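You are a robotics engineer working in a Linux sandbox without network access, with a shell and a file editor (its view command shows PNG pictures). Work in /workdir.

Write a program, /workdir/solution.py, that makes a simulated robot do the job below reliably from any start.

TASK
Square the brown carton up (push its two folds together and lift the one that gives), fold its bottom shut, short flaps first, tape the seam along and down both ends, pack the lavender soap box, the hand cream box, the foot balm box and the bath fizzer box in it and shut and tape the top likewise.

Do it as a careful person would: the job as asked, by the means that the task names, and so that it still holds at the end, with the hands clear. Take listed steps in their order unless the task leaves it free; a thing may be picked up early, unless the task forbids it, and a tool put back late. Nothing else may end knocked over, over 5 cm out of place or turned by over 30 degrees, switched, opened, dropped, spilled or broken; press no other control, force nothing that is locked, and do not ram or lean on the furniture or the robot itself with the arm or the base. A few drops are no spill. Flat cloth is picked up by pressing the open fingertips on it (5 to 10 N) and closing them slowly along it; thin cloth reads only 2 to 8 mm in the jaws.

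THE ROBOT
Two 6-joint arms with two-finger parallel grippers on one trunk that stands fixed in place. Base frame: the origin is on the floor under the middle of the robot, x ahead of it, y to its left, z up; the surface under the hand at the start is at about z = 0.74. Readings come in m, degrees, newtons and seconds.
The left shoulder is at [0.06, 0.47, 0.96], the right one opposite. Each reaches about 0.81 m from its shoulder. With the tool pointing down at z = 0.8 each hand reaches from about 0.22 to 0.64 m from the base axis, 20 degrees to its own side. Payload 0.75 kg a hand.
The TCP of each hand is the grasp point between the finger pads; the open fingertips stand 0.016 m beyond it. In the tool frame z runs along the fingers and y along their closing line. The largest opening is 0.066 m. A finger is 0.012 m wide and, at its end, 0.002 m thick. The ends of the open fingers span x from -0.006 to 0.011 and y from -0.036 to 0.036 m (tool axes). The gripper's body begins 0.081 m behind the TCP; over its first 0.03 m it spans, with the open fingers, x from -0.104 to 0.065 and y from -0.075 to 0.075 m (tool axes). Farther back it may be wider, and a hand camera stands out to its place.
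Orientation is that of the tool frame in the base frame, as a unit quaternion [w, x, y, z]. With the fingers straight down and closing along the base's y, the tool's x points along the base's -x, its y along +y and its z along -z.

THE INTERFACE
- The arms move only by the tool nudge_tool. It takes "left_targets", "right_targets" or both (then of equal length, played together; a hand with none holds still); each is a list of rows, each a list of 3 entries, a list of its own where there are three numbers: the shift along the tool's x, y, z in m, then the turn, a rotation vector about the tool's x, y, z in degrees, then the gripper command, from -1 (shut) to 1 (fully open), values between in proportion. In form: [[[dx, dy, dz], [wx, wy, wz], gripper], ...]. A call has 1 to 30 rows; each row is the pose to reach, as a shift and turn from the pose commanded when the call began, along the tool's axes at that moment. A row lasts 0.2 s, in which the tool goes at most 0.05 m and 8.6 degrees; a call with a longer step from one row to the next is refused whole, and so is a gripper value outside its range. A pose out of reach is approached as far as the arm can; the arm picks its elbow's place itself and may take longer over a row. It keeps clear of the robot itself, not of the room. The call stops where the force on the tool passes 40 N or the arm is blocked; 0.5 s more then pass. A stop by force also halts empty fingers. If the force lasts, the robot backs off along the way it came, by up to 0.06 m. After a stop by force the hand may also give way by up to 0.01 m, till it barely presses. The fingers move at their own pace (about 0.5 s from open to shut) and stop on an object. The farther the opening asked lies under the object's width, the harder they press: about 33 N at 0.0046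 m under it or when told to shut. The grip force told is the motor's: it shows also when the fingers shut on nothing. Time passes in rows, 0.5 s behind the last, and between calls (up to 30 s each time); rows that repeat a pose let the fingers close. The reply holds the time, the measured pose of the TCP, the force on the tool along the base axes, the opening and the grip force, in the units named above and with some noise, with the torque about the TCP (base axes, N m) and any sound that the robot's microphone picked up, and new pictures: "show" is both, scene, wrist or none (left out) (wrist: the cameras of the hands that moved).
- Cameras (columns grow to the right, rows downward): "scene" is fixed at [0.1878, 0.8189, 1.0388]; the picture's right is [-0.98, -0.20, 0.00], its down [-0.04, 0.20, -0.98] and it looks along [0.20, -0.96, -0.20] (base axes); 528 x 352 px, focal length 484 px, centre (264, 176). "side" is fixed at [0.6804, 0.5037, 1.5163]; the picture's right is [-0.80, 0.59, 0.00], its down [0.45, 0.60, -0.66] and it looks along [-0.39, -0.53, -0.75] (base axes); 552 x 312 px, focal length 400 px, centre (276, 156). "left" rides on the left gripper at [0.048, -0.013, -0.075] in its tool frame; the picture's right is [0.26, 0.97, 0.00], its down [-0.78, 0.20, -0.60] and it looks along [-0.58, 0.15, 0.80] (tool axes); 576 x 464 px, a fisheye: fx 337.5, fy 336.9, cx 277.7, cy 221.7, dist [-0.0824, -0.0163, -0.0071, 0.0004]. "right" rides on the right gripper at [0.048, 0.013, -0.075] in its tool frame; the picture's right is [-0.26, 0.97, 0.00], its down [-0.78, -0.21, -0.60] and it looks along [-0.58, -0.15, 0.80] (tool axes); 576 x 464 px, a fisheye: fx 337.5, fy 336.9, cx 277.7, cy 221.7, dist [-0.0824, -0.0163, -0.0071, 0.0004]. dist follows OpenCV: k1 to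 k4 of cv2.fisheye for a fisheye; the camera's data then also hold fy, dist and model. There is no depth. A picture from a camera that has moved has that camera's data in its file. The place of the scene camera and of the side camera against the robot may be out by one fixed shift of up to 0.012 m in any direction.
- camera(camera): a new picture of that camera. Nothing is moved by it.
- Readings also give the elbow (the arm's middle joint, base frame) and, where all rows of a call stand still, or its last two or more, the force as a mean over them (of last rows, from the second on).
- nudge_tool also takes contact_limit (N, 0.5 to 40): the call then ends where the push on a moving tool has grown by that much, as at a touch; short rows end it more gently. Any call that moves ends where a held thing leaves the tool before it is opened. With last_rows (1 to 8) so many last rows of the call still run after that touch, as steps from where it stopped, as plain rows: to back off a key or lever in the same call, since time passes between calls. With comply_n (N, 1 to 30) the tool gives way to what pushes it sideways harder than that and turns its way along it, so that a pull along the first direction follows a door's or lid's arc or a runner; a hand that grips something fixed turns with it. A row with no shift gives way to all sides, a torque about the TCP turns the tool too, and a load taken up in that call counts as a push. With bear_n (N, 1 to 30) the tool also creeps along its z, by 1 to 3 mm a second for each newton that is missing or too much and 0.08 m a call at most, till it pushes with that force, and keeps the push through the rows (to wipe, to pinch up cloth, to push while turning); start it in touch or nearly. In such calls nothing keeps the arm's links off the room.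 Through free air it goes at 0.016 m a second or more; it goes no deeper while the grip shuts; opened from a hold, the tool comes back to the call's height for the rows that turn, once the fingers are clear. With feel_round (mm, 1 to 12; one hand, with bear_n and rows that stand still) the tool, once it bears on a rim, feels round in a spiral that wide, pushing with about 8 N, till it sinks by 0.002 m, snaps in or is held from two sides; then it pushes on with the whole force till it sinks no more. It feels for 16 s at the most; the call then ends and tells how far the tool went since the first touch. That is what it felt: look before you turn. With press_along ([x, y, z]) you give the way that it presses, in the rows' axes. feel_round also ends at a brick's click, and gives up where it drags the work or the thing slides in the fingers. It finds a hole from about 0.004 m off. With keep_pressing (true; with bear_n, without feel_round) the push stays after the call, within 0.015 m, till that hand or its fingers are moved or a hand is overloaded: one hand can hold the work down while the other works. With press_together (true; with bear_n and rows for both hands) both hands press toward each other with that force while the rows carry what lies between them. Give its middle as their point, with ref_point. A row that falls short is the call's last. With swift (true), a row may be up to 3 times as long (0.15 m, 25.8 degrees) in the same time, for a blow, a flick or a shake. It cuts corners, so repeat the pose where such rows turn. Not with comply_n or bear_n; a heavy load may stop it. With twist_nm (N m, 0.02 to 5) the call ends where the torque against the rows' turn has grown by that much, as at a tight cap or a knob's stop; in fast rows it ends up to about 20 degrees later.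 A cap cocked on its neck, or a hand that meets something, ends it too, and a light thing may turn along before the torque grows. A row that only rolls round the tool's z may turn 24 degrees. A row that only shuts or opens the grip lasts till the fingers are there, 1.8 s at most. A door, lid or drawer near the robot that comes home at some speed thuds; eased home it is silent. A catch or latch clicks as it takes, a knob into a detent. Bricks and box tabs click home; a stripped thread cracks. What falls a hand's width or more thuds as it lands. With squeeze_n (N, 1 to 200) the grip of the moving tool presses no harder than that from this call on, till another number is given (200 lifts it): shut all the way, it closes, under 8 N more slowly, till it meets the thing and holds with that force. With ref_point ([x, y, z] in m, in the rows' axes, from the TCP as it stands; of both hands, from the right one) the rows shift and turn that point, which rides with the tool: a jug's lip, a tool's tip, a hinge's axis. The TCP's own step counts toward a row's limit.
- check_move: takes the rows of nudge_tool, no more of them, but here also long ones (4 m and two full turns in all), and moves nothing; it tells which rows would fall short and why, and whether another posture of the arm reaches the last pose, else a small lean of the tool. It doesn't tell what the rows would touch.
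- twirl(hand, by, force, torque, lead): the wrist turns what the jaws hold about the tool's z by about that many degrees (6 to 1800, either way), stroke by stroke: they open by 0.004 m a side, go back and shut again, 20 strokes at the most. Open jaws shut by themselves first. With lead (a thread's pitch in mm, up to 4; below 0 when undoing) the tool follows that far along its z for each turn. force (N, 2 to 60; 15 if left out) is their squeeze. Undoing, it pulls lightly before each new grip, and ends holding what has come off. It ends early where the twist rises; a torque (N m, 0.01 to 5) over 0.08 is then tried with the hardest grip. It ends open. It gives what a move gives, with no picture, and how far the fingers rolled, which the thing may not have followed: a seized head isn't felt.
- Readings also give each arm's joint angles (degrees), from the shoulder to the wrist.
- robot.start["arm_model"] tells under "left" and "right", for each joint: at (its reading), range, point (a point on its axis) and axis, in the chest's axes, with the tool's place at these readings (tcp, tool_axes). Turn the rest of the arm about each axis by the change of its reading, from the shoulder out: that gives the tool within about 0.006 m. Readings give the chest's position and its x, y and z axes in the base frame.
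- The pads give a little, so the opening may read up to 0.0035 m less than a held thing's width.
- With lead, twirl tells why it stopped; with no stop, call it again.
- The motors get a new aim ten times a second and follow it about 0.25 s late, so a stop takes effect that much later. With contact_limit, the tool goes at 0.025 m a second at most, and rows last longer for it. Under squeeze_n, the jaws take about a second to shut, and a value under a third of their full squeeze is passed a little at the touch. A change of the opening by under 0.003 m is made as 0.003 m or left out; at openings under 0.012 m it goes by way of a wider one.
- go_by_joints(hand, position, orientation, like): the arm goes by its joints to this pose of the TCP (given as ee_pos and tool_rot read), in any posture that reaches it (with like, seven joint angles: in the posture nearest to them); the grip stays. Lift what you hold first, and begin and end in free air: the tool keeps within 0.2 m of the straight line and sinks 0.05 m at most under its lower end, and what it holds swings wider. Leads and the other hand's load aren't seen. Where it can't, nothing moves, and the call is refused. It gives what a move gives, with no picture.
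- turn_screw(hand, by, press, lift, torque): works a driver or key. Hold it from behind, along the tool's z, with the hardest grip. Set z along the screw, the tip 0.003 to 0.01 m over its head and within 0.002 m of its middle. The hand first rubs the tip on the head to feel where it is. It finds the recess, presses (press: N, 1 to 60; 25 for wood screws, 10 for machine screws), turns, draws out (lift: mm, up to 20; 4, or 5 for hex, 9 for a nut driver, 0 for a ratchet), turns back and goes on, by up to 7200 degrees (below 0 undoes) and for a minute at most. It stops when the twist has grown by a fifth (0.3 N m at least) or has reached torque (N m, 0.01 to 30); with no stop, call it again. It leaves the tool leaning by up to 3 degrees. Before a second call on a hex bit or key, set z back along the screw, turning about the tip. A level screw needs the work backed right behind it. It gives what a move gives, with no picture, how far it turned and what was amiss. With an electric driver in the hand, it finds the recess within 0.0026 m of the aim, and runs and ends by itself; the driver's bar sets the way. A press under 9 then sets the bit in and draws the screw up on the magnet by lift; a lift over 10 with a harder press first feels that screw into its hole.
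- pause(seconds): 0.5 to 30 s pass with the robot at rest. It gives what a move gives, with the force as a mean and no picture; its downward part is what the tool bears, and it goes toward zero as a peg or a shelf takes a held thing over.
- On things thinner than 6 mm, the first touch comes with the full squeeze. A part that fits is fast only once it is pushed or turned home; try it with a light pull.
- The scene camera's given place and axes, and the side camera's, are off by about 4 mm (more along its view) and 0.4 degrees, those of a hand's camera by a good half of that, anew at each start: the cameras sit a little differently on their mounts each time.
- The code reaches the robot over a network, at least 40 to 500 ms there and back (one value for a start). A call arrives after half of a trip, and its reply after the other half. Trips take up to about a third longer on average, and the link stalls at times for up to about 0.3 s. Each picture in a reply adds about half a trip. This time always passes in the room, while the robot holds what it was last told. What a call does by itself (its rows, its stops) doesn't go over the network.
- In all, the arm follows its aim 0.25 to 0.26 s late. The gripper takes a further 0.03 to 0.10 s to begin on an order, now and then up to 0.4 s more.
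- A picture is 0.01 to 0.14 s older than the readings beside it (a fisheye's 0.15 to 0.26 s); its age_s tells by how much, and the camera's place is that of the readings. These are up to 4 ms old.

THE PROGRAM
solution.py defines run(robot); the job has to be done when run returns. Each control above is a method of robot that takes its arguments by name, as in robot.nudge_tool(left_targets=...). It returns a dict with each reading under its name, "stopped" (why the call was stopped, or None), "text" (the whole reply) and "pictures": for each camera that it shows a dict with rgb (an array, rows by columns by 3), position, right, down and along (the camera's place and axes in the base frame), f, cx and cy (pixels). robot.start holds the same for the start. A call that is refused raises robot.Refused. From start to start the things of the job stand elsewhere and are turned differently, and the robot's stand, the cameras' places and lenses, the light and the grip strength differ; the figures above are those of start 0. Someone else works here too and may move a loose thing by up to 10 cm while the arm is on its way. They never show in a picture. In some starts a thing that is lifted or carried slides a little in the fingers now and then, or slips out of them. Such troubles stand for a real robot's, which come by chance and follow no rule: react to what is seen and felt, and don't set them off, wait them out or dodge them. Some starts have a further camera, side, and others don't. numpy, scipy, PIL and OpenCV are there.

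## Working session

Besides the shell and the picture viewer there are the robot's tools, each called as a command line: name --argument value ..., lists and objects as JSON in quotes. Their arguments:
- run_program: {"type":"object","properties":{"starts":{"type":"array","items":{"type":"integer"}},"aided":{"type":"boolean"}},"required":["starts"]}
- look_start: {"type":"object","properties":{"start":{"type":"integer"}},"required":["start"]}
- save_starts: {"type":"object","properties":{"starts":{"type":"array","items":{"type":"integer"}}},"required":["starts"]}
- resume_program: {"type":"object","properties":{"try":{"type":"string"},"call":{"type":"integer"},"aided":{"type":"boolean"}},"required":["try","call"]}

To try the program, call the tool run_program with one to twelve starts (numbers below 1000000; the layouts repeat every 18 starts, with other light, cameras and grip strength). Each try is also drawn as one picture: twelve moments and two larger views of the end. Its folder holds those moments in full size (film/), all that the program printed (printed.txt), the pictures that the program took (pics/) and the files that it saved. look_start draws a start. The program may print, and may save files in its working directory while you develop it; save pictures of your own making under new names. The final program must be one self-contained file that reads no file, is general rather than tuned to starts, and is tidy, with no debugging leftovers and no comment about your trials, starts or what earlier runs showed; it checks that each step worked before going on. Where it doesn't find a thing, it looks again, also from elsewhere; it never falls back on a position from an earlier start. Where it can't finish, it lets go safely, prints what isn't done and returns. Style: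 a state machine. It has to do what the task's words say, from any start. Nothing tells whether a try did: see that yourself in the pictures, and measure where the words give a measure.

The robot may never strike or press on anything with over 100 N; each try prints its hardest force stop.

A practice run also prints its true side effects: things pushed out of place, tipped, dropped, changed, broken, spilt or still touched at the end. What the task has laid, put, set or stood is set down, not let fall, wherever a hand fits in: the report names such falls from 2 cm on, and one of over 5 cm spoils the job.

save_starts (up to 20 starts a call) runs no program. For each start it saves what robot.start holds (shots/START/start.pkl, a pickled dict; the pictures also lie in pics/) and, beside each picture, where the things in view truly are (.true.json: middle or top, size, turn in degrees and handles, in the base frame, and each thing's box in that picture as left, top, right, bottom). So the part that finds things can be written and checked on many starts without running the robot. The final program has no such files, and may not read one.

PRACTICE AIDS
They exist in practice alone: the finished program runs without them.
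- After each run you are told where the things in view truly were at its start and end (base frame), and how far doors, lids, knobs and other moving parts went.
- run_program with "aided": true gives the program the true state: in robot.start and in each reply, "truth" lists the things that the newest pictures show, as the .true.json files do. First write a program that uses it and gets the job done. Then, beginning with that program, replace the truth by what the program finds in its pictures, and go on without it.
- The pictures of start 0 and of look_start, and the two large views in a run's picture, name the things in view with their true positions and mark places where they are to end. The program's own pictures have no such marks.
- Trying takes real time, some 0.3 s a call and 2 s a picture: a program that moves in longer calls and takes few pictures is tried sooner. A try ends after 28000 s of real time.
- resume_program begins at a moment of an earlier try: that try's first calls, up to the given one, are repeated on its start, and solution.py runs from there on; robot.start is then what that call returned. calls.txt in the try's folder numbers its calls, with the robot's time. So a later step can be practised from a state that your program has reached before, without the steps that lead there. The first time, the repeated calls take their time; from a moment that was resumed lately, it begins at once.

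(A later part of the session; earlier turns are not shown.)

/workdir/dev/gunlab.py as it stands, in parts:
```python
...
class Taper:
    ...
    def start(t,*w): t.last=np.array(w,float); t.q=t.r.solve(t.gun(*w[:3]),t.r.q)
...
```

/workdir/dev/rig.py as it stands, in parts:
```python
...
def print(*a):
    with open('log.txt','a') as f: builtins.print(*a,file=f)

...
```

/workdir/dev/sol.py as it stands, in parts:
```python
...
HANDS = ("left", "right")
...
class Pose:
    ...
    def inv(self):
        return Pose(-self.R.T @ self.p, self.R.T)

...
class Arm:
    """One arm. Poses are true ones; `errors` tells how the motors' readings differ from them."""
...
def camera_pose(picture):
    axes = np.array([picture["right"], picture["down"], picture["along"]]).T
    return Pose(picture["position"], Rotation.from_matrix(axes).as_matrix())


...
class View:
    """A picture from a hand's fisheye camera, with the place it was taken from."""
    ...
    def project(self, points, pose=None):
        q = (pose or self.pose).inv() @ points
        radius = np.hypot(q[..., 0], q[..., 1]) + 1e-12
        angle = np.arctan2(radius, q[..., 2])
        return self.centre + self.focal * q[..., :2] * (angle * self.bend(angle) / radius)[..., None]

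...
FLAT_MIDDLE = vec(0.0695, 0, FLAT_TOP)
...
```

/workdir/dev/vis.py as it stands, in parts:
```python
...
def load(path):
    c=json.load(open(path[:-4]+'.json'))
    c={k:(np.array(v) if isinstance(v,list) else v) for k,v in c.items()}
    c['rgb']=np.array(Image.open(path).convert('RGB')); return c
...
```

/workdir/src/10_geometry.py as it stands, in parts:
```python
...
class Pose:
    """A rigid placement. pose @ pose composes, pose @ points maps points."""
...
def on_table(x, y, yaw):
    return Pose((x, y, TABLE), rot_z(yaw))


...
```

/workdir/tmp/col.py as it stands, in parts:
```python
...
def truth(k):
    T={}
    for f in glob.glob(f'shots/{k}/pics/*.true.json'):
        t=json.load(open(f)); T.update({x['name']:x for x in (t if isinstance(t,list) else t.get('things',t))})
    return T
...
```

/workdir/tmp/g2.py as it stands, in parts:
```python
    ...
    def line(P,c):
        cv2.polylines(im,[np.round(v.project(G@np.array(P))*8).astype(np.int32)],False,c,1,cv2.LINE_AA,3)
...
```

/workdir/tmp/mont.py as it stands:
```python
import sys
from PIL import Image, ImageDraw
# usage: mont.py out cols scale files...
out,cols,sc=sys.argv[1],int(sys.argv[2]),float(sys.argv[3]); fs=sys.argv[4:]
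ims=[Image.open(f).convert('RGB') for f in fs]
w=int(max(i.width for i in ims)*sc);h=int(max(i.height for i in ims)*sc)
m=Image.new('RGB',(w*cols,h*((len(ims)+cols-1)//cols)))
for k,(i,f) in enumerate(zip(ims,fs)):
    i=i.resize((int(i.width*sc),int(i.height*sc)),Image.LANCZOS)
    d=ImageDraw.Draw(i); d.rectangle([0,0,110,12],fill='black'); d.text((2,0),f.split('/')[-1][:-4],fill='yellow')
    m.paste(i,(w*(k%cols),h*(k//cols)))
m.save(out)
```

```bash
cd /workdir/dev; for f in e31 e32 e33 e34; do echo "#### $f"; cat $f.py; done
```

```text
#### e31
from lab import *
TIP=vec(-.002,0,.016)
def run(robot):
    s,label=begin(robot); truth_things(s); s.robot.verbose=False
    box=s.box; s.things['carton']=[Block(box,(-.104,-.074,-.054),(.104,.074,.121))]
    corners=np.array([(x,0,z) for x in (-.1035,.1035) for z in (-.054,.121)])
    Z0=-.008; sense=1 if (box.R@rot_y(90))[0,2]<0 else -1
    axis=box@vec(0,0,Z0); side=np.sign(box.R[1,1])
    def turned(a,lift):
        R=box.R@rot_y(sense*a); p=axis-R@vec(0,0,Z0); return Pose((*p[:2],TABLE-(corners@R.T)[:,2].min()+lift),R)
    n=side*box.R[:,1]; head=np.degrees(np.arctan2(-n[1],-n[0]))
    def hand(h,a,lift,gap=0,f=0):
        b=turned(a,lift)
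        if h=='left': return s.left.pushing(placed(TIP,aim(head,42,0),b@vec(0,side*(.0735+gap),Z0)),-f*n,TIP)
        R=np.array([(0,0,-1),(0,0,0),(0,side,0)],float).T; R[:,1]=np.cross(R[:,2],R[:,0])
        return s.right.pushing(b@placed(TIP,R@rot_y(np.interp(a,(0,60,180),(5,5,35))),vec(0,-side*(.0735+gap),Z0)),f*n,TIP)
    angles=range(0,181,10)
    log([hand('right',a,0).R[:,2] for a in (0,90,180)])
    s.grip('left',SHUT,1); s.grip('right',OPEN,1)
    for h in HANDS: s.go(h,[hand(h,0,0,.03)]+[hand(h,a,.015) for a in angles]); log(s.arms[h].q)
    s.settle(*HANDS); F=8
    def both(way,**k): s.move(*[[hand(h,*w) for w in way] for h in HANDS],**k)
    both([(0,0,0,0),(0,0,0,F)],speed=.03,hold=1); st(s,'squeezed')
    for part in (angles[:1],angles[1:5],angles[5:10],angles[10:14],angles[14:]):
        both([(a,.02,0,F) for a in part],speed=.08,turn=25); st(s); b=turned(part[-1],.02); t=truth_box(s,cams=('scene',),expect=b)
        log('    off',(b.inv()@t).p*1e3,to_rotvec((b.inv()@t).R),s.right.q)
    both([(180,-.002,0,F)],speed=.04,hold=1); st(s,'down'); both([(180,0,.04,0)],speed=.05); s.box=truth_box(s,expect=turned(180,0)); snap(s,'pack')
#### e32
from lab import *
TIP=vec(-.002,0,.016)
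def rim_of(box,yaw_near=180):
    yaw=box.yaw if abs(wrap(box.yaw-yaw_near))<90 else box.yaw+180
    return Pose((*box.p[:2],.8445),rot_z(yaw))
def solid(U): return [Block(U,(-.104,-.074,-.2),(.104,.074,.071))]
def run(robot):
    s,label=begin(robot); truth_things(s)
    U=rim_of(s.box); s.things['carton']=solid(U)
    s.move(left=[s.left.target.shifted(0,.02,.1),s.left.target.shifted(0,.1,.2)],right=s.right.target.shifted(0,-.02,.1),opening=.04)
    hold=Pose((0,.0717,.06),aim(180,15,0)); G=Pose((.335,-.03,.8445),rot_z(180))
    way=[U.toward(G,t).shifted(0,0,.008*(0<t<1)) for t in np.linspace(0,1,5)]
    s.go('right',[U@hold@Pose((0,0,-.05))]+[b@hold for b in way]); s.settle('right')
    s.move(right=U@hold,speed=.05); s.grip('right',SHUT,4); s.move(right=[b@hold for b in way],speed=.08,hold=1)
    s.grip('right',.04,3); s.move(right=s.right.target@Pose((0,0,-.06)),speed=.06); U=rim_of(truth_box(s,expect=G)); s.things['carton']=solid(U)
    def spread(h,th,r=.05,off=0.,f=0):
        sd=-1 if h=='left' else 1; c,sn=cos_sin(th)
        n=vec(0,sd*c,-sn)
        return s.arms[h].pushing(placed(TIP+(.012*np.clip((th-90)/30,0,1),0,0),aim(U.yaw-sd*90,15,180),U@(vec(0,sd*(.07+r*sn),r*c)-(.001+off)*n)),f*U.R@n)
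    def both(way,**k): s.move(*[[spread(h,*w) for w in way] for h in HANDS],**k)
    s.move(right=s.right.target.shifted(0,-.1,.03),opening=OPEN); s.grip('left',OPEN,1)
    for h in HANDS: s.go(h,[spread(h,0,.105,.012),spread(h,0),spread(h,90),spread(h,150)]); log(h,s.arms[h].q)
    s.settle(*HANDS)
    def T(tag): st(s,tag); truth_box(s,cams=('side',),expect=U)
    both([(0,.05,.012)],speed=.04); T('in')
    both([(t,.05,0,t/30) for t in (10,30,50,70,90)],speed=.05); T('90')
    both([(t,.05,0,4) for t in (105,120)],speed=.05); T('120')
    both([(t,.05,0,0) for t in (100,80,60,40)],speed=.06); T('back')
    both([(t,.05,0,4) for t in (60,80,100,120,135,150)],speed=.05); T('150')
    both([(t,.05,0,0) for t in (130,110,90,70,50)],speed=.06); s.move(*[s.arms[h].target.shifted(0,0,.08) for h in HANDS]); 
    s.box=truth_box(s,expect=U); snap(s,'boxes')
#### e33
from lab import *
from e32 import rim_of
FLOOR=-.0955
# name: size, place x, y, yaw, lean about length, lean about closing axis, grip depth
ITEMS={'hand cream box':((.115,.036,.034),0,-.044,0,17,10,.012),'lavender soap box':((.082,.054,.03),-.056,.02,90,-21,7,.015),
       'foot balm box':((.072,.044,.028),.056,.021,90,21,7,.015),'bath fizzer box':((.052,.052,.05),.0025,.021,90,0,7,.016)}
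def grasp(n): 
    size,*_,mu,d=ITEMS[n]; return placed(FINGERTIP,aim(0)@rot_y(-mu),(0,0,size[2]/2-d))
def seat(n,gap=.003):
    size,x,y,yaw,lam,*_=ITEMS[n]; c,sn=cos_sin(lam); R=rot_z(yaw)@rot_x(-lam)
    edge=np.sign(lam)*size[1]/2
    return placed((0,edge,-size[2]/2),R,vec(x,y,FLOOR+gap)+rot_z(yaw)@vec(0,edge,0))
def open_carton(U,a=-78):
    B=[Block(U,(sx*.1-.002,-.074,-.11),(sx*.1+.002,.074,.067)) for sx in (-1,1)]
    for k in (0,180):
        W=U@Pose(R=rot_z(k)); B+=[Block(W,(-.1,.068,-.11),(.1,.0735,.0035)),Block(W@Pose((0,.07,0),rot_x(a)),(-.1,-.002,0),(.1,.0035,.07))]
    return B
if __name__=='__main__':
    body=np.vstack([block_points(*c,.002) for c in (((-0.017, -0.075, -0.1), (0.026, 0.075, -0.07)), ((0.03, -0.022, -0.085), (0.065, 0.022, -0.065)),((-0.104, -0.03, -0.125), (-0.05, 0.03, -0.083)), ((-0.035, -0.035, -0.2), (0.035, 0.035, -0.1)))])
    B=open_carton(Pose()); done=[]
    for n,(size,x,y,yaw,*_) in ITEMS.items():
        T=seat(n)@grasp(n); pts=np.vstack([body,hand_points(size[1]+.01)]); h=np.array(size)/2
        print(n,T.p,'hand',[round(1e3*min(b.distance(T.shifted(0,0,z)@pts) for z in (0,.02,.04,.06,.08))) for b in B+done],'box',[round(1e3*min(b.distance(seat(n).shifted(0,0,z)@block_points(-h,h,.002)) for z in (0,.02,.05,.09))) for b in B+done])
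        done.append(Block(Pose((x,y,FLOOR+h[2]),rot_z(yaw)),-h,h))
def run(robot):
    s,label=begin(robot); truth_things(s); l=s.left
    U=rim_of(s.box,0); s.things['carton']=open_carton(U)
    hold=Pose((-.1017,0,.057),aim(-90,20,0)); G=Pose((.31,-.01,.8445),rot_z(20)); s.go('right',Pose((.33,-.3,1.02),aim(0))); s.grip('left',.04,1)
    way=[U.toward(G,t).shifted(0,0,.008*(0<t<1)) for t in np.linspace(0,1,4)]
    s.go('left',[U@hold@Pose((0,0,-.05))]+[b@hold for b in way]); s.settle('left')
    s.move(left=U@hold,speed=.05); s.grip('left',SHUT,4); s.move(left=[b@hold for b in way],speed=.08,hold=1)
    s.grip('left',.04,3); s.move(left=s.left.target@Pose((0,0,-.06)),speed=.06); U=rim_of(truth_box(s,expect=G,cams=('side',)),180)
    s.things['carton']=open_carton(U)+[Block(U,(-.104,-.074,-.2),(.104,.074,0))]
    for n in ITEMS:
        t=s.robot.truth[n]; size=ITEMS[n][0]; opts=[]
        for k in range(0,360,90 if 'fizz' in n else 180):
            T=Pose(np.array(t['centre'])+(.005,-.0116,0),rot_z(t['yaw']+k))@grasp(n); q=best_posture(l,[T.shifted(0,0,.06),T])
            if q is not None: opts.append((abs(q[5]-l.solve(U@seat(n)@grasp(n))[5])+999*(s.space('left',n).room(l.solve(T,q))<.008),T))
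        T=min(opts,key=lambda o:o[0])[1]; s.grip('left',OPEN,1)
        s.go('left',[T.shifted(0,0,.05),T]); s.settle('left'); keep(s.look('left'),'hover_'+n.split()[1]); s.move(left=T,speed=.05); s.settle('left'); s.grip('left',SHUT,7,squeeze_n=12); st(s,'gripped')
        del s.things[n]; h=np.array(size)/2; l.load=grasp(n).inv()@block_points(-h,h)
        s.move(left=T.shifted(0,0,.08),speed=.08,hold=2); keep(s.look('left'),'held_'+n.split()[1]); P=U@seat(n)@grasp(n); q=best_posture(l,[P.shifted(0,0,.135),P])
        s.go('left',[P.shifted(0,0,.135),P]); s.move(left=P.shifted(0,0,.02),speed=.06); st(s,'above'); s.settle('left',within=.003)
        s.move(left=P,speed=.03,hold=1); st(s,'down'); s.settle('left',within=.003); st(s,'settled'); s.grip('left',size[1]+.008,3); l.load=np.zeros((0,3))
        s.move(left=P.shifted(0,0,.13),speed=.08); s.wait(); keep(s.look('left'),'in_'+n.split()[1]); t=s.robot.truth[n]; log(n,1e3*(U.inv()@(np.array(t['centre'])+(-.003,-.008,0))),t['yaw'],t['tilt'])
        U=rim_of(truth_box(s,cams=('side',),expect=U),180)
    s.box=truth_box(s,expect=U); snap(s,'packed'); import e34; e34.close(s)
#### e34
from lab import *
from e32 import rim_of
from e33 import open_carton
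TIP=vec(-.002,0,.016)
def run(robot):
    s,label=begin(robot); truth_things(s); close(s)
def close(s):
    U=rim_of(s.box,180); s.things['carton']=open_carton(U); s.left.trim=np.zeros(6)
    hold=Pose((.1017,0,.057),aim(90,20,0)); G=Pose((.345,-.06,.8445),rot_z(158)); s.grip('left',.04,1,squeeze_n=200)
    way=[U.toward(G,t).shifted(0,0,.002) for t in np.linspace(0,1,5)]
    s.go('left',[U@hold@Pose((0,0,-.05))]+[b@hold for b in way]); s.settle('left')
    s.move(left=U@hold,speed=.05); s.grip('left',SHUT,4); s.move(left=[b@hold for b in way],speed=.06,turn=20,hold=1); st(s,'dragged')
    s.grip('left',.04,3); s.move(left=s.left.target@Pose((0,0,-.06)),speed=.06); U=rim_of(truth_box(s,expect=G,cams=('side',)),180); s.things['carton']=open_carton(U)
    def T(tag): st(s,tag); truth_box(s,cams=('side',),expect=U)
    def short(h,th,r,w,off=0.,f=0):
        sd=1 if h=='left' else -1; c,sn=cos_sin(th); n=vec(sd*c,0,sn)
        R=max((aim(U.yaw+(180 if sd>0 else 0),np.interp(th,(0,90),(14,5)),k) for k in (90,-90)),key=lambda R:R[:,0]@(SHOULDER[h]-U.p))@rot_y(-15); inner=vec(0,np.sign((R.T@U.R[:,0])[1])*-sd*w/2,.016)
        return s.arms[h].pushing(placed(inner,R,U@(vec(sd*(.1-r*sn),0,-.0035+r*c)+(.0045+off)*n)),-f*U.R@n,inner)
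    def both(way,**k): s.move(*[[short(h,*w) for w in way] for h in HANDS],**k)
    for h in HANDS: s.grip(h,.054,1); s.go(h,[short(h,0,.055,.054,.015),short(h,90,.04,.054),short(h,150,.035,.02)]); log(h,s.arms[h].q)
    s.settle(*HANDS)
    both([(t,r,.054,0,f) for t,r,f in ((0,.055,0),(20,.052,2),(45,.048,3),(70,.044,5),(90,.04,6),(110,.038,6))],speed=.05); T('110')
    for th,w in ((130,.036),(150,.024),(160,.016)):
        both([(th,.036,w,0,7)],opening=w,speed=.02,hold=2,squeeze_n=15); T('th%d'%th)
    s.wait(5)
    both([(130,.036,.054),(90,.04,.054),(50,.05,.054,.02)],opening=.054,speed=.06); s.move(*[s.arms[h].target.shifted(0,0,.04) for h in HANDS]); T('back')
    snap(s,'long')
    def long_(h,th,r,out=0.,f=0):
        sd=-1 if h=='left' else 1; c,sn=cos_sin(th)
        return s.arms[h].pushing(placed(TIP,aim(sd*90+(10 if sd>0 else -10),np.interp(th,(-80,-20),(60,42)),0),U@vec(0,sd*(.07-r*sn+(.0045+out)*c),r*c+(.0045+out)*sn)),-f*U.R@vec(0,sd*c,sn))
    def both(way,**k): s.move(*[[long_(h,*w) for w in way] for h in HANDS],**k)
    for h in HANDS: s.grip(h,SHUT,1,squeeze_n=200); s.go(h,[long_(h,-85,.1,.015),long_(h,-85,.055,.015),long_(h,0,.055),long_(h,90,.045)]); log(h,s.arms[h].q)
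    s.settle(*HANDS)
    both([(-85,.055,.015),(-70,.055,.005),(-45,.055,0,1),(-20,.055,0,2)],speed=.05); T('-20')
    both([(0,.055,0,2),(15,.055,0,3),(35,.055,0,3)],speed=.04); T('35')
    both([(60,.05,0,5),(90,.045,0,8)],speed=.05); T('90'); s.wait(5)
    both([(60,.05),(30,.055),(10,.06,.02)],speed=.06); s.move(*[s.arms[h].target.shifted(0,.05*sd,.06) for h,sd in zip(HANDS,(1,-1))]); T('back')
    s.box=truth_box(s,expect=U); snap(s,'tape')
```

```bash
cd /workdir/dev; for f in e35 e36 e21 fake; do echo "#### $f"; cat $f.py; done; cat ../tmp/col.py
```

```text
#### e35
from gunlab import *
from e32 import rim_of
from e33 import open_carton
from e18 import gun_hold
from e19 import GUN_POINTS
from e21 import look_at
TIP=vec(-.002,0,.016); GRIP=vec(-.05,-.018,.029)
class Tp(Taper):
    def gun(t,x,z,psi):
        g=gun_at(t.U@vec(x,0,z),t.U.yaw,psi); sag=7.5*np.sin(np.radians(psi))*t.k
        return g@Pose(GRIP,rot_z(-sag))@Pose(-GRIP)@t.hold
def run(robot):
    s,label=begin(robot); truth_things(s); l,r=s.left,s.right
    U=rim_of(truth_box(s,cams=('side',),expect=Pose((.341,-.056,.79),rot_z(160))),180); s.things['carton']=open_carton(U)[2:]+[Block(U,(-.104,-.074,-.2),(.104,.074,.004))]
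    def T(tag): st(s,tag); truth_box(s,cams=('side',),expect=U)
    def long_(h,th,r_,out=0.,f=0):
        sd=-1 if h=='left' else 1; c,sn=cos_sin(th)
        return s.arms[h].pushing(placed(TIP,aim(U.yaw-sd*90+(35 if sd>0 else 0),np.interp(th,(-80,-20),(60,42)),0),U@vec(.05-.005*sd,sd*(.07-r_*sn+(.0045+out)*c),r_*c+(.0045+out)*sn)),-f*U.R@vec(0,sd*c,sn),TIP)
    def both(way,**k): s.move(*[[long_(h,*w[:1],w[1]-(.008 if h=='right' and w[0]>50 else 0),*w[2:]) for w in way] for h in HANDS],**k)
    for h in HANDS: s.grip(h,OPEN if h=='left' else SHUT,1,squeeze_n=200); s.go(h,[long_(h,-85,.1,.015),long_(h,-85,.055,.015),long_(h,0,.055),long_(h,90,.045)]); log(h,s.arms[h].q)
    s.settle(*HANDS)
    both([(-85,.055,.015),(-70,.055,.005),(-45,.055,0,1),(-20,.055,0,2),(0,.055,0,2),(15,.055,0,3),(35,.055,0,4),(60,.05,0,6),(90,.047,0,8)],speed=.05); T('90')
    R0=aim(U.yaw+90,42,0); F1=vec(-.002,.034*np.sign(-(U.R.T@R0)[0,1]),.016); at=U.inv()@(l.pose@F1); log('finger1',at); at[2]=.0045
    ax=U.R[:,1]
    def twisted(d,lift,f,mid=0): 
        R=rot_z(d)@from_rotvec(lift*ax)@R0; return l.pushing(placed(F1,R,U@at),vec(0,0,-f),TIP if mid else F1)
    sg=1 if (twisted(0,7,0)@(F1*(1,-1,1)))[2]>(twisted(0,0,0)@(F1*(1,-1,1)))[2] else -1
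    s.move(left=[twisted(0,7*sg,7),twisted(42,7*sg,7),twisted(42,0,15,1)],turn=20,hold=1); T('twisted'); log(U.inv()@(l.pose@F1),U.inv()@(l.pose@(F1*(1,-1,1))))
    s.move(right=[long_('right',90,.04,.01),long_('right',90,0,.06)],speed=.06); T('alone')
    s.things['carton']=[Block(U,(-.104,-.074,-.2),(.104,.074,.006))]
    G=on_table(.47-.003,-.43-.008,0); t=s.robot.truth['tape gun']; G=on_table(*(np.array(t['centre'])+(-.003,-.008,0))[:2],t['yaw']); grasp,hold=gun_hold(); Tg=G@grasp
    s.grip('right',OPEN,1); s.go('right',[Tg@Pose((0,0,-.08)),Tg]); s.settle('right'); keep(s.look('right'),'gunhover')
    s.move(right=Tg,speed=.05); s.settle('right'); s.grip('right',SHUT,6); st(s,'gripped')
    s.move(right=Tg.shifted(0,0,.12),speed=.05,hold=2); del s.things['tape gun']; r.load=hold.inv()@GUN_POINTS; s.hold=hold; r.trim=np.zeros(6)
    s.U=U; s.G=G; snap(s,'stroke'); stroke(s)
def stroke(s):
    U=s.U; l,r=s.left,s.right; t=Tp(s,U); t.k=1
    log('sag check',t.gun(0,0,-80).p-(gun_at(U.p,U.yaw,-80)@s.hold).p)
    s.go('right',[t.gun(-.15,-.03,0),t.gun(-.116,-.04,0),t.gun(-.1,.016,-10)]); t.start(-.15,-.03,0,0,0); keep(s.look('right'),'gun0')
    t.run((-.13,-.04,0,0,0),(-.1155,-.04,0,4,0),speed=.02,hold=2); t.S('touch')
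    t.run((-.1155,0,0,4,0),*[(-.1035-.012*cos_sin(a)[0],.0035+.012*cos_sin(a)[1],-a/9,4*cos_sin(a)[0],-6*cos_sin(a)[1]) for a in (30,60,90)],speed=.018); t.S('edge')
    t.run((-.035,.0155,-10,0,-6),speed=.03); t.S('top')
    L=lambda z,f=0:l.pushing(placed(TIP,aim(U.yaw+90,48,0),U@vec(0,-.057,.0045+z)),vec(0,0,-f),TIP)
    s.move(left=[l.pose.shifted(0,0,.03),L(.03),L(0,3),L(0,16)],speed=.06,hold=1); t.S('reheld')
    t.run((.104,.0155,-10,0,-6),speed=.03); t.S('end'); snap(s,'end')
    t.run((.13,.014,-10,1,-1),(.131,.005,-50,0,0),(.131,-.014,-72,0,0)); t.S('leaned'); keep(s.look('right'),'gun72')
    t.run((.1155,-.014,-72,-5,0),(.1155,-.004,-72,-5,0),speed=.015); t.S('pressed')
    t.run((.1155,-.04,-72,-5,-1),speed=.015); t.S('down')
    for psi in (-60,-50,-40,-30):
        t.run((.1155,-.04,psi,-4,0),hold=0); log(psi)
        if 'snap' in s.robot.last['text']: break
    t.run((.14,-.04,psi,0,0)); t.S('off'); t.run((.15,.09,-50,0,0),speed=.06)
    s.move(left=l.pose.shifted(0,.02,.1)); truth_box(s,expect=U)
    Tg=s.G@gun_hold()[0]; s.go('right',[Tg.shifted(0,0,.14),Tg]); s.move(right=Tg,speed=.05,hold=1); s.grip('right',OPEN,3); r.load=np.zeros((0,3)); s.move(right=Tg.shifted(0,0,.1)); snap(s,'done')
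    for k,e in enumerate((U@vec(.2,-.08,.08),U@vec(0,-.06,.2))): look_at(s,'left',e,U@vec(.1*(k==0),0,0)); keep(s.look('left'),'tape%d'%k)
    s.go('left',PARKED['left']); look_at(s,'right',U@vec(-.19,.1,.07),U@vec(-.1,0,0)); keep(s.look('right'),'tape2')
#### e36
from lab import *
from e21 import look_at
TIP=vec(-.002,0,.016)
def run(robot):
    s,label=begin(robot); U=s.U; l,r=s.left,s.right; r.load=GUN_LOAD
    G=lambda *a:gun_hand(U,*a)
    s.go('right',[G(-.15,-.03,-3),G(-.116,-.04,-3),G(-.1,.016,-3)]); t=Stroke(s,U,(-.15,-.03,-3,0,0))
    def S(tag,p=True):
        log('#%d'%s.robot.n,tag,'err',np.round(1e3*t.error()),'extra',np.round(t.extra,1),'w %.1f'%(1e3*r.width),np.round(t.q))
        if p: carton(s,('scene',),tag)
    X,Z,A=vec(1,1,0),vec(0,1,1),vec(1,1,1)
    t.run((-.135,-.04,-3,0,0)); t.correct(A); S('near',0)
    t.run((-END_WALL,-.04,-3,4,0),speed=.02); t.correct(Z); S('touch')
    t.run((-END_WALL,-.015,-3,4,0),speed=.018); t.correct(Z); S('wall',0)
    t.run((-END_WALL,.006,-3,4,0),speed=.018); t.correct(Z); S('edge')
    t.run((-.108,SEAM,-3,2,-1),(-.095,SEAM,-3,1,-5),(-.08,SEAM,-3,1,-7),speed=.018); t.correct(X); S('over')
    for x in (-.045,-.012): t.run((x,SEAM,-3,1,-7)); t.correct(X); S('top',x>-.02)
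    t.extra[0]=0; t.run((-.012,SEAM,-3,0,-7))
    L=lambda z,f=0:l.pushing(placed(TIP,aim(U.yaw+90,48,0),U@vec(0,-.057,.0045+z)),vec(0,0,-f),TIP)
    s.move(left=[l.pose,l.pose.shifted(0,0,.06)],speed=.06); S('lifted'); s.move(left=[L(.05),L(0,3),L(0,14)],speed=.06,hold=1); st(s); S('reheld'); keep(s.look('left'),'lgun')
    for x in (.03,.07,.1): t.run((x,SEAM,-3,1,-7)); t.correct(X); S('top',x>.09)
    snap(s,'end')
    t.run((.108,SEAM,-3,1,-3),(.135,SEAM-.003,-3,0,0)); t.extra[0]=0; t.run((.135,.005,50,0,0),(.133,-.014,72,0,0)); t.correct(A); S('leaned'); keep(s.look('left'),'lgun2')
    t.run((END_WALL,-.014,72,-5,0),speed=.015); S('in'); t.run((END_WALL,-.004,72,-5,0),speed=.015); t.correct(Z); S('pressed')
    t.run((END_WALL,-.02,72,-5,0),speed=.015); t.correct(Z); S('mid',0)
    t.run((END_WALL,-.036,72,-5,0),speed=.015); t.correct(Z); S('down')
    for psi in (60,50,40,30):
        t.run((END_WALL,-.036,psi,-4,0)); log(psi)
        if 'snap' in t.heard: break
    t.run((.14,-.036,psi,0,0)); S('off'); t.run((.14,.05,psi,0,0),speed=.06); t.run((.05,.07,-5,0,0),(-.05,.08,-5,0,0),speed=.06)
    Tg=s.G@GUN_GRASP; s.go('right',[Tg.shifted(0,0,.14),Tg]); s.move(right=Tg,speed=.05,hold=1); s.grip('right',OPEN,3); r.load=np.zeros((0,3)); s.move(right=Tg.shifted(0,0,.1))
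    s.move(left=[l.pose,l.pose.shifted(0,.02,.1)]); truth_box(s,expect=U); snap(s,'done')
    for k,e in enumerate((U@vec(.2,-.08,.08),U@vec(0,-.08,.2))): look_at(s,'left',e,U@vec(.1*(k==0),0,0)); keep(s.look('left'),'tape%d'%k)
    s.go('left',PARKED['left']); look_at(s,'right',U@vec(-.19,.1,.07),U@vec(-.1,0,0)); keep(s.look('right'),'tape2')
#### e21
from lab import *
from e7 import gun_at, ROLLER
def look_at(s,hand,eye,at,*without):
    """camera at eye looking at a point, any roll that is reachable"""
    m=s.mounts[hand]; z=unit(vec(*at)-eye); arm=s.arms[hand]; sp=s.space(hand,*without); best=[]
    for roll in range(0,360,15):
        x=unit(np.cross(z,(0,0,1))); R=np.array([x,np.cross(z,x),z]).T@rot_z(roll); p=Pose(eye,R)@m.inv(); q=best_posture(arm,[p])
        if q is not None and sp.room(q)>.012: best.append((np.abs(q-arm.q).sum(),p))
    s.go(hand,min(best,key=lambda b:b[0])[1],*without); s.wait()
def run(robot):
    s,label=begin(robot); hold=s.hold; r=s.right
    U=Pose((.365,-.047-.003,.9115),rot_z(-178.9)); tip=hold.inv()@ROLLER
    def P(x,z,psi,fx=0,fz=0):
        p=gun_at(U@vec(x,0,z),U.yaw,psi)@hold
        return r.pushing(r.pushing(p,vec(0,0,3.5),hold.inv()@vec(.02,0,.029)),U.R@vec(fx,0,fz),tip)
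    def S(tag,cams=('scene',)):
        st(s,tag); log('     roller',1e3*(U.inv()@(r.pose@tip)),r.q); carton(s,cams,tag)
    s.move(left=s.left.target.shifted(0,.01,.09),speed=.05); s.move(left=s.left.target.shifted(0,.14,.03)); S('free')
    s.things['carton']=[Block(U,(-.104,-.074,-.17),(.104,.074,.004))]
    look_at(s,'left',vec(.56,.13,.95),(.47,-.05,.89)); pic(s,'left')
    L=lambda z,f=0:s.left.pushing(placed(FINGERTIP,aim(-90,45,0),U@vec(0,-.058,.007+z)),vec(0,0,-f))
    s.grip('left',SHUT,1); s.go('left',[L(.04),L(0)]); s.move(left=L(0,12),speed=.04,hold=1)
    s.move(right=P(.04,.0155,-8,0,-4),speed=.03); S('mid')
    s.move(right=P(.10,.0155,-8,0,-4),speed=.03); S('end',('scene','side'))
    snap(s,'end')
#### fake
"""kinematic dry run: python3 dev/fake.py <module> <snap time prefix | startN>"""
import sys,glob,pickle,os,importlib
sys.dont_write_bytecode=True
sys.path.insert(0,'/workdir/dev')
from sol import *
import lab
class Fake:
    class Refused(Exception): pass
    def __init__(s,which):
        base=pickle.load(open('/workdir/shots/%s/start.pkl'%(which[5:] if which.startswith('start') else 1),'rb')); s.pics=base['pictures']; s.truth=[]
        if which.startswith('start'):
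            s.r=dict(base); j=Rig.__new__(Rig); j.arms={h:Arm(h,base) for h in HANDS}
        else:
            f=max(glob.glob('/workdir/snaps/%s_*'%which),key=os.path.getmtime); j,_,_,tr=pickle.load(open(f,'rb')); s.r=dict(j.arms['left'].reply); s.truth=list(tr.values())
        s.cmd={h:a.sent for h,a in j.arms.items()}; s.q={h:a.read_joints() for h,a in j.arms.items()}
        s.mount={h:Arm(h,base).read_pose().inv()@camera_pose(base['pictures'][h]) for h in HANDS}
        s.start=dict(s.r,truth=s.truth)
    def reply(s):
        for h in HANDS:
            x,y,z,w=Rotation.from_matrix(s.cmd[h].R).as_quat(); s.r[h+'_ee_pos']=s.cmd[h].p.tolist(); s.r[h+'_tool_rot']=[w,x,y,z]
            s.r[h+'_joint angles']=np.insert(s.q[h]*JOINT_SIGN[h],2,0).tolist()
        return dict(s.r,stopped=None,text='',pictures={})
    def nudge_tool(s,**kw):
        for h in HANDS:
            rows=kw.get(h+'_targets')
            if not rows: continue
            assert len(rows)<=30
            p0=last=s.cmd[h]
            for sh,rv,g in rows:
                p=p0@Pose(sh,from_rotvec(rv)); d,a=last.gap(p)
                if d>.05 or a>8.6: raise s.Refused('step %.3f %.1f'%(d,a))
                q=inverse(h,p,s.q[h])
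                if q is not None:
                    if np.abs(q-s.q[h]).max()>25: print('JOINT JUMP',h,np.round(s.q[h]),np.round(q))
                    s.q[h]=q
                last=p
            s.cmd[h]=last; s.r[h+'_width']=max((g+1)*.033,0); n=len(rows)
        s.r['time']+=.2*n+.7; return s.reply()
    def pause(s,seconds): s.r['time']+=seconds; return s.reply()
    def go_by_joints(s,hand,position,orientation,like=None):
        w,x,y,z=orientation; s.cmd[hand]=Pose(position,Rotation.from_quat([x,y,z,w]).as_matrix())
        s.q[hand]=inverse(hand,s.cmd[hand],np.delete(like,2)*JOINT_SIGN[hand]); return s.reply()
    def camera(s,camera):
        p=dict(s.pics.get(camera,s.pics['scene']))
        if camera in HANDS:
            c=s.cmd[camera]@s.mount[camera]; p.update(position=c.p,right=c.R[:,0],down=c.R[:,1],along=c.R[:,2])
        return dict(pictures={camera:p},text='',stopped=None,truth=s.truth)
if __name__=='__main__':
    os.makedirs('/tmp/fake',exist_ok=True); os.chdir('/tmp/fake'); open('log.txt','w').close()
    lab.snap=lambda *a:None
    m=importlib.import_module(sys.argv[1]); m.snap=lab.snap
    f=Fake(sys.argv[2]); t0=f.r['time']; m.run(f); print('dry run ok, %.0f s'%(f.r['time']-t0))
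import sys,pickle,json,glob; sys.path.insert(0,'dev'); sys.dont_write_bytecode=True
from sol import *
from PIL import Image
def truth(k):
    T={}
    for f in glob.glob(f'shots/{k}/pics/*.true.json'):
        t=json.load(open(f)); T.update({x['name']:x for x in (t if isinstance(t,list) else t.get('things',t))})
    return T
def views(k):
    st=pickle.load(open(f'shots/{k}/start.pkl','rb')); out=[]
    for c in HANDS:
        p=st['pictures'][c]; a=Arm(c,st); out.append(View(p,a))
    return out
if __name__=='__main__':
    tiles=[]
    for k in range(18):
        o=[]
        for v in views(k):
            im=cv2.GaussianBlur(v.rgb,(0,0),1).astype(float)[v.clear>0]; t=im.sum(1)+30; r,g,b=im.T
            m=((g-r)/t>.03)&(t>150); c=((r-b)/t>.08)&(g>.68*r)&(r>120)
            o.append('mat %s g-r %s g-b %s | card %s'%(np.median(im[m],0).astype(int),np.round(np.percentile((g-r)[m]/t[m],(5,50,95)),2),np.round(np.median((g-b)[m]/t[m]),2),np.median(im[c],0).astype(int)))
        print(k,*o,sep='  ||  ')
        if k in (0,2,5,9,14,17): tiles.append(np.vstack([v.rgb for v in views(k)]))
    Image.fromarray(np.hstack(tiles)).resize((1728,464)).save('tmp/a.png')
```

```bash
cd /workdir; cat > tmp/lay.py <<'E'
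from col import *
for k in range(18):
    T=truth(k); o=[]
    if k==0: print({n:{a:b for a,b in t.items() if a in('centre','size','yaw','top')} for n,t in T.items() if 'brown' not in n})
    i=T['brown carton inside']; F=on_table(*i['top'][:2],i['yaw'])@Pose((0,.045,0)); c=F@FLAT_MIDDLE
    o.append('flat %.2f %.2f %4d'%(c[0],c[1],F.yaw))
    for n,t in T.items():
        if 'centre' in t and not any(w in n for w in('brown','box')): o.append('%s %.2f %.2f %4d'%(n.split()[-1][:7],*t['centre'][:2],t['yaw']))
    st=pickle.load(open(f'shots/{k}/start.pkl','rb'))
    print(k,' | '.join(o), 'side' in st['pictures'])
E
cd /workdir; PYTHONPATH=tmp python3 tmp/lay.py; python3 tmp/mont.py tmp/a.png 4 0.7 shots/{0,1,2,3,4,5,6,7,8,9,10,11,12,13,14,15,16,17}/pics/*side.png 2>&1 | tail -1
```

```text
Traceback (most recent call last):
  File "/workdir/tmp/lay.py", line 1, in <module>
    from col import *
  File "/workdir/tmp/col.py", line 2, in <module>
    from sol import *
  File "/workdir/dev/sol.py", line 4, in <module>
    import cv2
ModuleNotFoundError: No module named 'cv2'
```

```bash
cd /workdir; echo $PYTHONPATH; python3 tmp/lay.py
```

```text
{'lavender soap box': {'centre': [0.457, 0.183, 0.759], 'size': [0.082, 0.054, 0.03], 'yaw': 146.0}, 'hand cream box': {'centre': [0.405, 0.116, 0.761], 'size': [0.115, 0.036, 0.034], 'yaw': 146.0}, 'foot balm box': {'centre': [0.345, 0.263, 0.758], 'size': [0.072, 0.044, 0.028], 'yaw': 146.0}, 'bath fizzer box': {'centre': [0.291, 0.197, 0.769], 'size': [0.052, 0.052, 0.05], 'yaw': 146.0}, 'grey gift tray': {'centre': [0.378, 0.187, 0.746], 'size': [0.29, 0.19, 0.012], 'yaw': 146.0}}
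0 flat 0.44 -0.10   -1 | tray 0.38 0.19  146 True
1 flat 0.43 -0.11 -105 True
2 flat 0.31 -0.28  -79 | tray 0.38 0.14 -113 | leaflet 0.68 -0.31  -89 | gun 0.38 -0.59   16 True
3 flat 0.46 -0.19 -103 | tray 0.39 0.19  -85 True
4 flat 0.43 -0.17  -78 | tray 0.49 0.24    6 True
5 flat 0.43 -0.31 -113 | tray 0.43 0.09   37 True
6 flat 0.33 -0.20 -118 | tray 0.39 0.24  172 True
7 flat 0.39 -0.20 -107 | tray 0.41 0.24  -19 | leaflet 0.73 -0.15  -99 True
8 flat 0.53 -0.29  -73 | tray 0.53 0.16  156 True
9 flat 0.36 -0.29  -80 | tray 0.38 0.07  102 | gun 0.45 -0.53    6 True
10 flat 0.38 -0.21  -75 | tray 0.45 0.12   14 True
11 flat 0.44 -0.14 -143 | tray 0.44 0.25   29 True
12 flat 0.46 -0.18  -71 | tray 0.40 0.20   19 True
13 flat 0.40 -0.25 -105 | tray 0.38 0.15  140 | leaflet 0.67 -0.19  -90 TrueTraceback (most recent call last):
  File "/workdir/tmp/lay.py", line 8, in <module>
    if 'centre' in t and not any(w in n for w in('brown','box')): o.append('%s %.2f %.2f %4d'%(n.split()[-1][:7],*t['centre'][:2],t['yaw']))
                                                                                                                                  ~^^^^^^^
KeyError: 'yaw'
```

View /workdir/tmp/a.png

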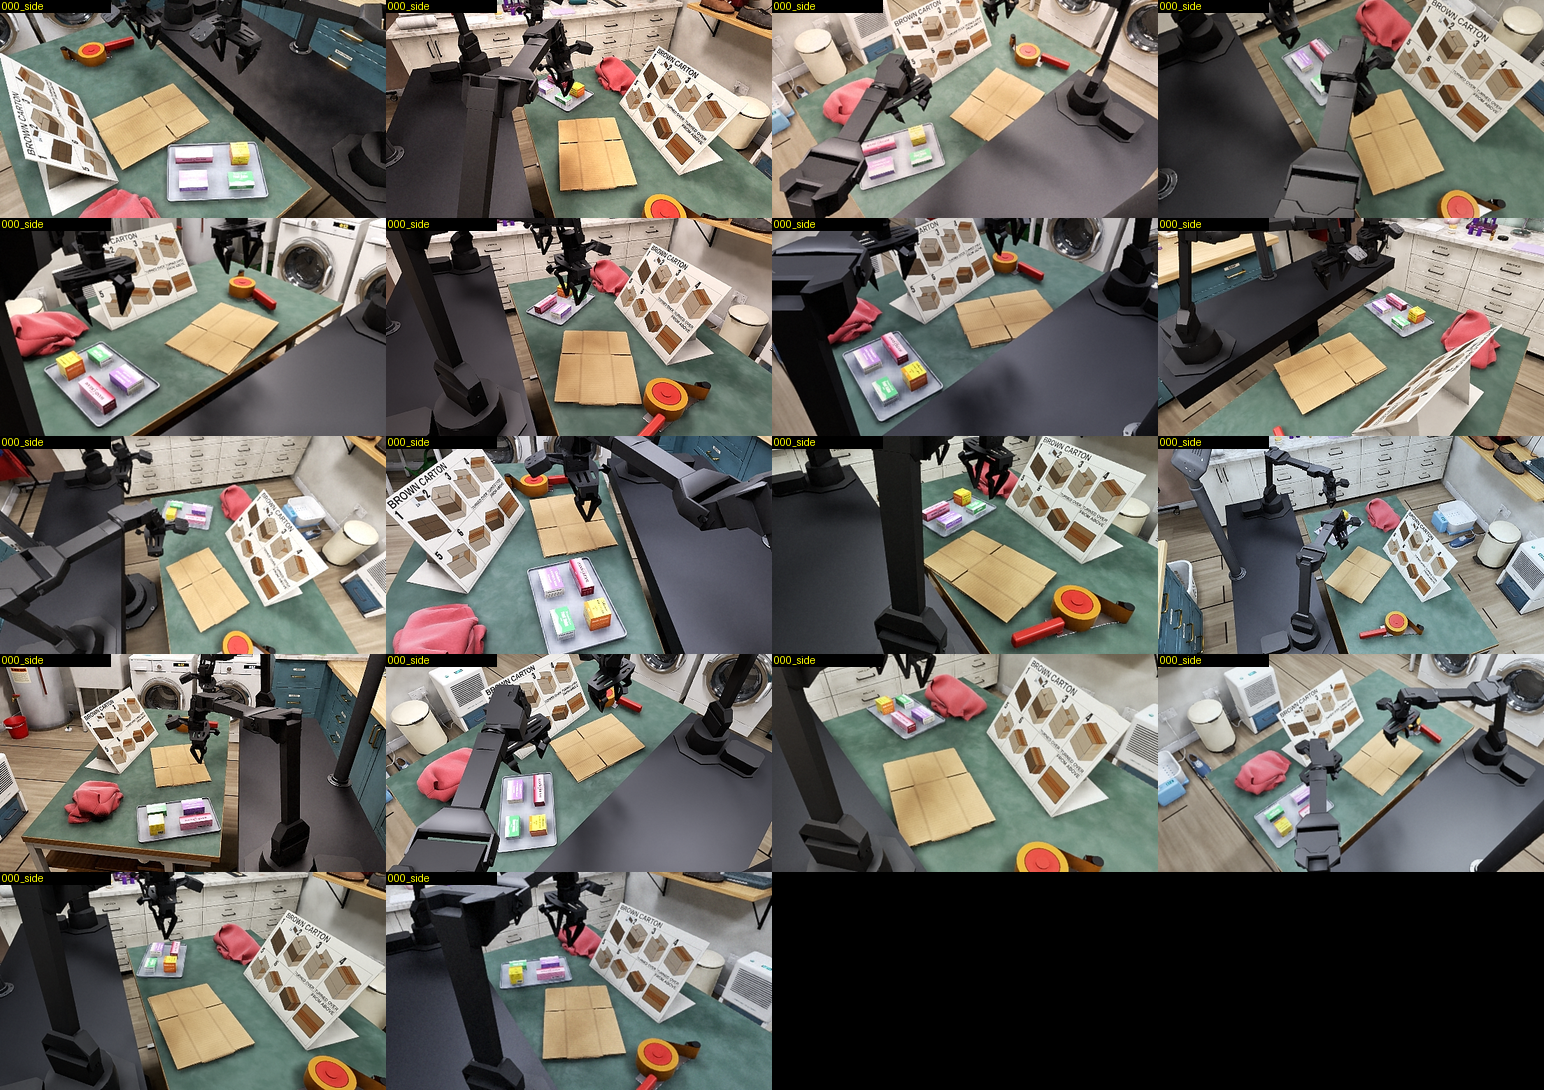

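```bash
cd /workdir; sed -i "s/if 'centre' in t and not/if 'centre' in t and 'yaw' in t and not/; s/    if k==0: print.*//" tmp/lay.py; python3 tmp/lay.py | tail -5; python3 - <<'E'
import json,glob
for f in sorted(glob.glob('/workdir/shots/2/pics/*.true.json')):
    t=json.load(open(f)); t=t if isinstance(t,list) else t.get('things',t)
    print(f,[ {k:v for k,v in x.items() if k!='box'} for x in t if any(w in x['name'] for w in('gun','leaf','cloth','mat','table'))])
E
ls runs | tail -3; ls runs/052*; cat tmp/plan.py | head -60
```

```text
13 flat 0.40 -0.25 -105 | tray 0.38 0.15  140 | leaflet 0.67 -0.19  -90 True
14 flat 0.35 -0.28 -107 | tray 0.48 0.14   95 True
15 flat 0.41 -0.17  -85 | tray 0.48 0.31   88 True
16 flat 0.38 -0.24  -87 | tray 0.38 0.17 -112 True
17 flat 0.40 -0.23 -118 | tray 0.38 0.10  159 True
/workdir/shots/2/pics/000_left.true.json [{'name': 'carton leaflet', 'centre': [0.677, -0.307, 0.873], 'size': [0.42, 0.193, 0.265], 'yaw': -89.0, 'tilt': 0, 'foot_top_z': [0.74, 1.005]}, {'name': 'tape gun', 'centre': [0.38, -0.595, 0.769], 'size': [0.307, 0.125, 0.058], 'yaw': 16.0, 'tilt': 0, 'foot_top_z': [0.74, 0.798], 'handles': [[0.295, -0.638, 0.769]]}]
/workdir/shots/2/pics/000_right.true.json [{'name': 'carton leaflet', 'centre': [0.677, -0.307, 0.873], 'size': [0.42, 0.193, 0.265], 'yaw': -89.0, 'tilt': 0, 'foot_top_z': [0.74, 1.005]}, {'name': 'tape gun', 'centre': [0.38, -0.595, 0.769], 'size': [0.307, 0.125, 0.058], 'yaw': 16.0, 'tilt': 0, 'foot_top_z': [0.74, 0.798], 'handles': [[0.295, -0.638, 0.769]]}]
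/workdir/shots/2/pics/000_scene.true.json [{'name': 'carton leaflet', 'centre': [0.677, -0.307, 0.873], 'size': [0.42, 0.193, 0.265], 'yaw': -89.0, 'tilt': 0, 'foot_top_z': [0.74, 1.005]}, {'name': 'tape gun', 'centre': [0.38, -0.595, 0.769], 'size': [0.307, 0.125, 0.058], 'yaw': 16.0, 'tilt': 0, 'foot_top_z': [0.74, 0.798], 'handles': [[0.295, -0.638, 0.769]]}]
/workdir/shots/2/pics/000_side.true.json [{'name': 'carton leaflet', 'centre': [0.677, -0.307, 0.873], 'size': [0.42, 0.193, 0.265], 'yaw': -89.0, 'tilt': 0, 'foot_top_z': [0.74, 1.005]}, {'name': 'tape gun', 'centre': [0.38, -0.595, 0.769], 'size': [0.307, 0.125, 0.058], 'yaw': 16.0, 'tilt': 0, 'foot_top_z': [0.74, 0.798], 'handles': [[0.295, -0.638, 0.769]]}]
050_start1
051_start1
052_start1
calls.txt
film
film.png
log.txt
pics
printed.txt
rec.txt
solution.py
v_553_scene_touch.png
v_557_scene_edge.png
v_562_scene_over.png
v_567_scene_top.png
v_570_scene_lifted.png
v_572_scene_reheld.png
v_581_scene_top.png
v_588_scene_leaned.png
v_591_scene_in.png
v_594_scene_pressed.png
v_604_scene_down.png
v_610_scene_off.png
v_lgun.pkl
v_lgun.png
v_lgun2.pkl
v_lgun2.png
import sys,pickle,json,glob; sys.path.insert(0,'dev'); sys.dont_write_bytecode=True
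from sol import *
from PIL import Image
tiles=[]; S=.004
xs=np.arange(.85,.1,-S); ys=np.arange(.7,-.75,-S); Y,X=np.meshgrid(ys,xs); G=np.stack([X,Y,np.full_like(X,.742)],-1)
for k in range(18):
    st=pickle.load(open(f'shots/{k}/start.pkl','rb')); img=np.zeros(X.shape+(3,),np.uint8); best=np.zeros(X.shape)
    for c,p in st['pictures'].items():
        P=camera_pose(p); q=P.inv()@G; rgb=np.asarray(p['rgb'])
        if c in HANDS:
            a=Arm(c,st); v=View(p,c,a.read_joints(),a.read_pose().inv()@P,np.zeros(15)); uv=v.project(G).astype(np.float32); ok=cv2.remap(v.clear,uv[...,0],uv[...,1],0)>0
        else:
            uv=(q[...,:2]/q[...,2:]*p['f']+(p['cx'],p['cy'])).astype(np.float32); ok=(q[...,2]>0)&(uv[...,0]>0)&(uv[...,0]<rgb.shape[1]-1)&(uv[...,1]>0)&(uv[...,1]<rgb.shape[0]-1)
        s=cv2.remap(rgb,uv[...,0],uv[...,1],1); d=np.linalg.norm(G-P.p,axis=-1); w=ok*(P.p[2]-.74)/d**2*np.where(s.max(-1)<60,.2,1)
        img[w>best]=s[w>best]; best=np.maximum(best,w)
    px=lambda x,y:(int((.7-y)/S),int((.85-x)/S))
    for y in (-.4,0,.4): cv2.line(img,px(.1,y),px(.85,y),(255,255,255),1)
    for x in (.2,.4,.6): cv2.line(img,px(x,.7),px(x,.66),(255,255,0),1); cv2.line(img,px(x,-.7),px(x,-.75),(255,255,0),1); cv2.line(img,px(x,.02),px(x,-.02),(255,255,0),1)
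    cv2.putText(img,str(k),(4,18),0,.7,(255,255,0),2); tiles.append(img)
    T={}
    for f in glob.glob(f'shots/{k}/pics/*.true.json'):
        t=json.load(open(f)); T.update({x['name']:x for x in (t if isinstance(t,list) else t.get('things',t))})
    o=[]
    for n in ('brown carton inside','grey gift tray','tape gun'):
        m=[x for nn,x in T.items() if n.split()[-1] in nn.split() and ('inside' in nn)==('inside' in n)]
        o.append('%s %s'%(n.split()[-1],[(np.round(x.get('centre',x.get('top'))[:2],2).tolist(),int(x['yaw'])) for x in m]))
    print(k,*o,[(np.round(x['centre'][:2],2).tolist(),int(x['yaw'])) for n,x in T.items() if 'leaflet' in n],'side' in st['pictures'])
Image.fromarray(np.vstack([np.hstack(tiles[i:i+3]) for i in range(0,18,3)])).save('tmp/a.png')
```

```bash
cd /workdir; cat > tmp/plan2.py <<'E'
import sys,pickle,json,glob; sys.path.insert(0,'dev'); sys.dont_write_bytecode=True
from sol import *
from PIL import Image
tiles=[]; S=.003
xs=np.arange(.85,.1,-S); ys=np.arange(.7,-.8,-S); Y,X=np.meshgrid(ys,xs); G=np.stack([X,Y,np.full_like(X,.742)],-1)
for k in range(18):
    st=pickle.load(open(f'shots/{k}/start.pkl','rb')); img=np.zeros(X.shape+(3,),np.uint8); best=np.zeros(X.shape)
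    for c,p in st['pictures'].items():
        P=camera_pose(p); q=P.inv()@G; rgb=np.asarray(p['rgb'])
        if c in HANDS:
            v=View(p,Arm(c,st)); uv=v.project(G).astype(np.float32); ok=cv2.remap(v.clear,uv[...,0],uv[...,1],0)>0
        else:
            uv=(q[...,:2]/q[...,2:]*p['f']+(p['cx'],p['cy'])).astype(np.float32); ok=(q[...,2]>0)&(uv[...,0]>0)&(uv[...,0]<rgb.shape[1]-1)&(uv[...,1]>0)&(uv[...,1]<rgb.shape[0]-1)
        s=cv2.remap(rgb,uv[...,0],uv[...,1],1); d=np.linalg.norm(G-P.p,axis=-1); w=ok*(P.p[2]-.74)/d**2*np.where(s.max(-1)<60,.2,1)*(.3 if c in HANDS else 1)
        img[w>best]=s[w>best]; best=np.maximum(best,w)
    px=lambda x,y:(int((.7-y)/S),int((.85-x)/S))
    for y in (-.4,0,.4): cv2.line(img,px(.1,y),px(.85,y),(255,255,255),1)
    for x in (.2,.4,.6): cv2.line(img,px(x,.7),px(x,.66),(255,255,0),1); cv2.line(img,px(x,-.75),px(x,-.8),(255,255,0),1); cv2.line(img,px(x,.02),px(x,-.02),(255,255,0),1)
    cv2.putText(img,str(k),(4,18),0,.7,(255,255,0),2); tiles.append(img)
Image.fromarray(np.vstack([np.hstack(tiles[i:i+3]) for i in range(0,18,3)])).save('tmp/a.png')
E
python3 tmp/plan2.py
```

```text
(no output)
```

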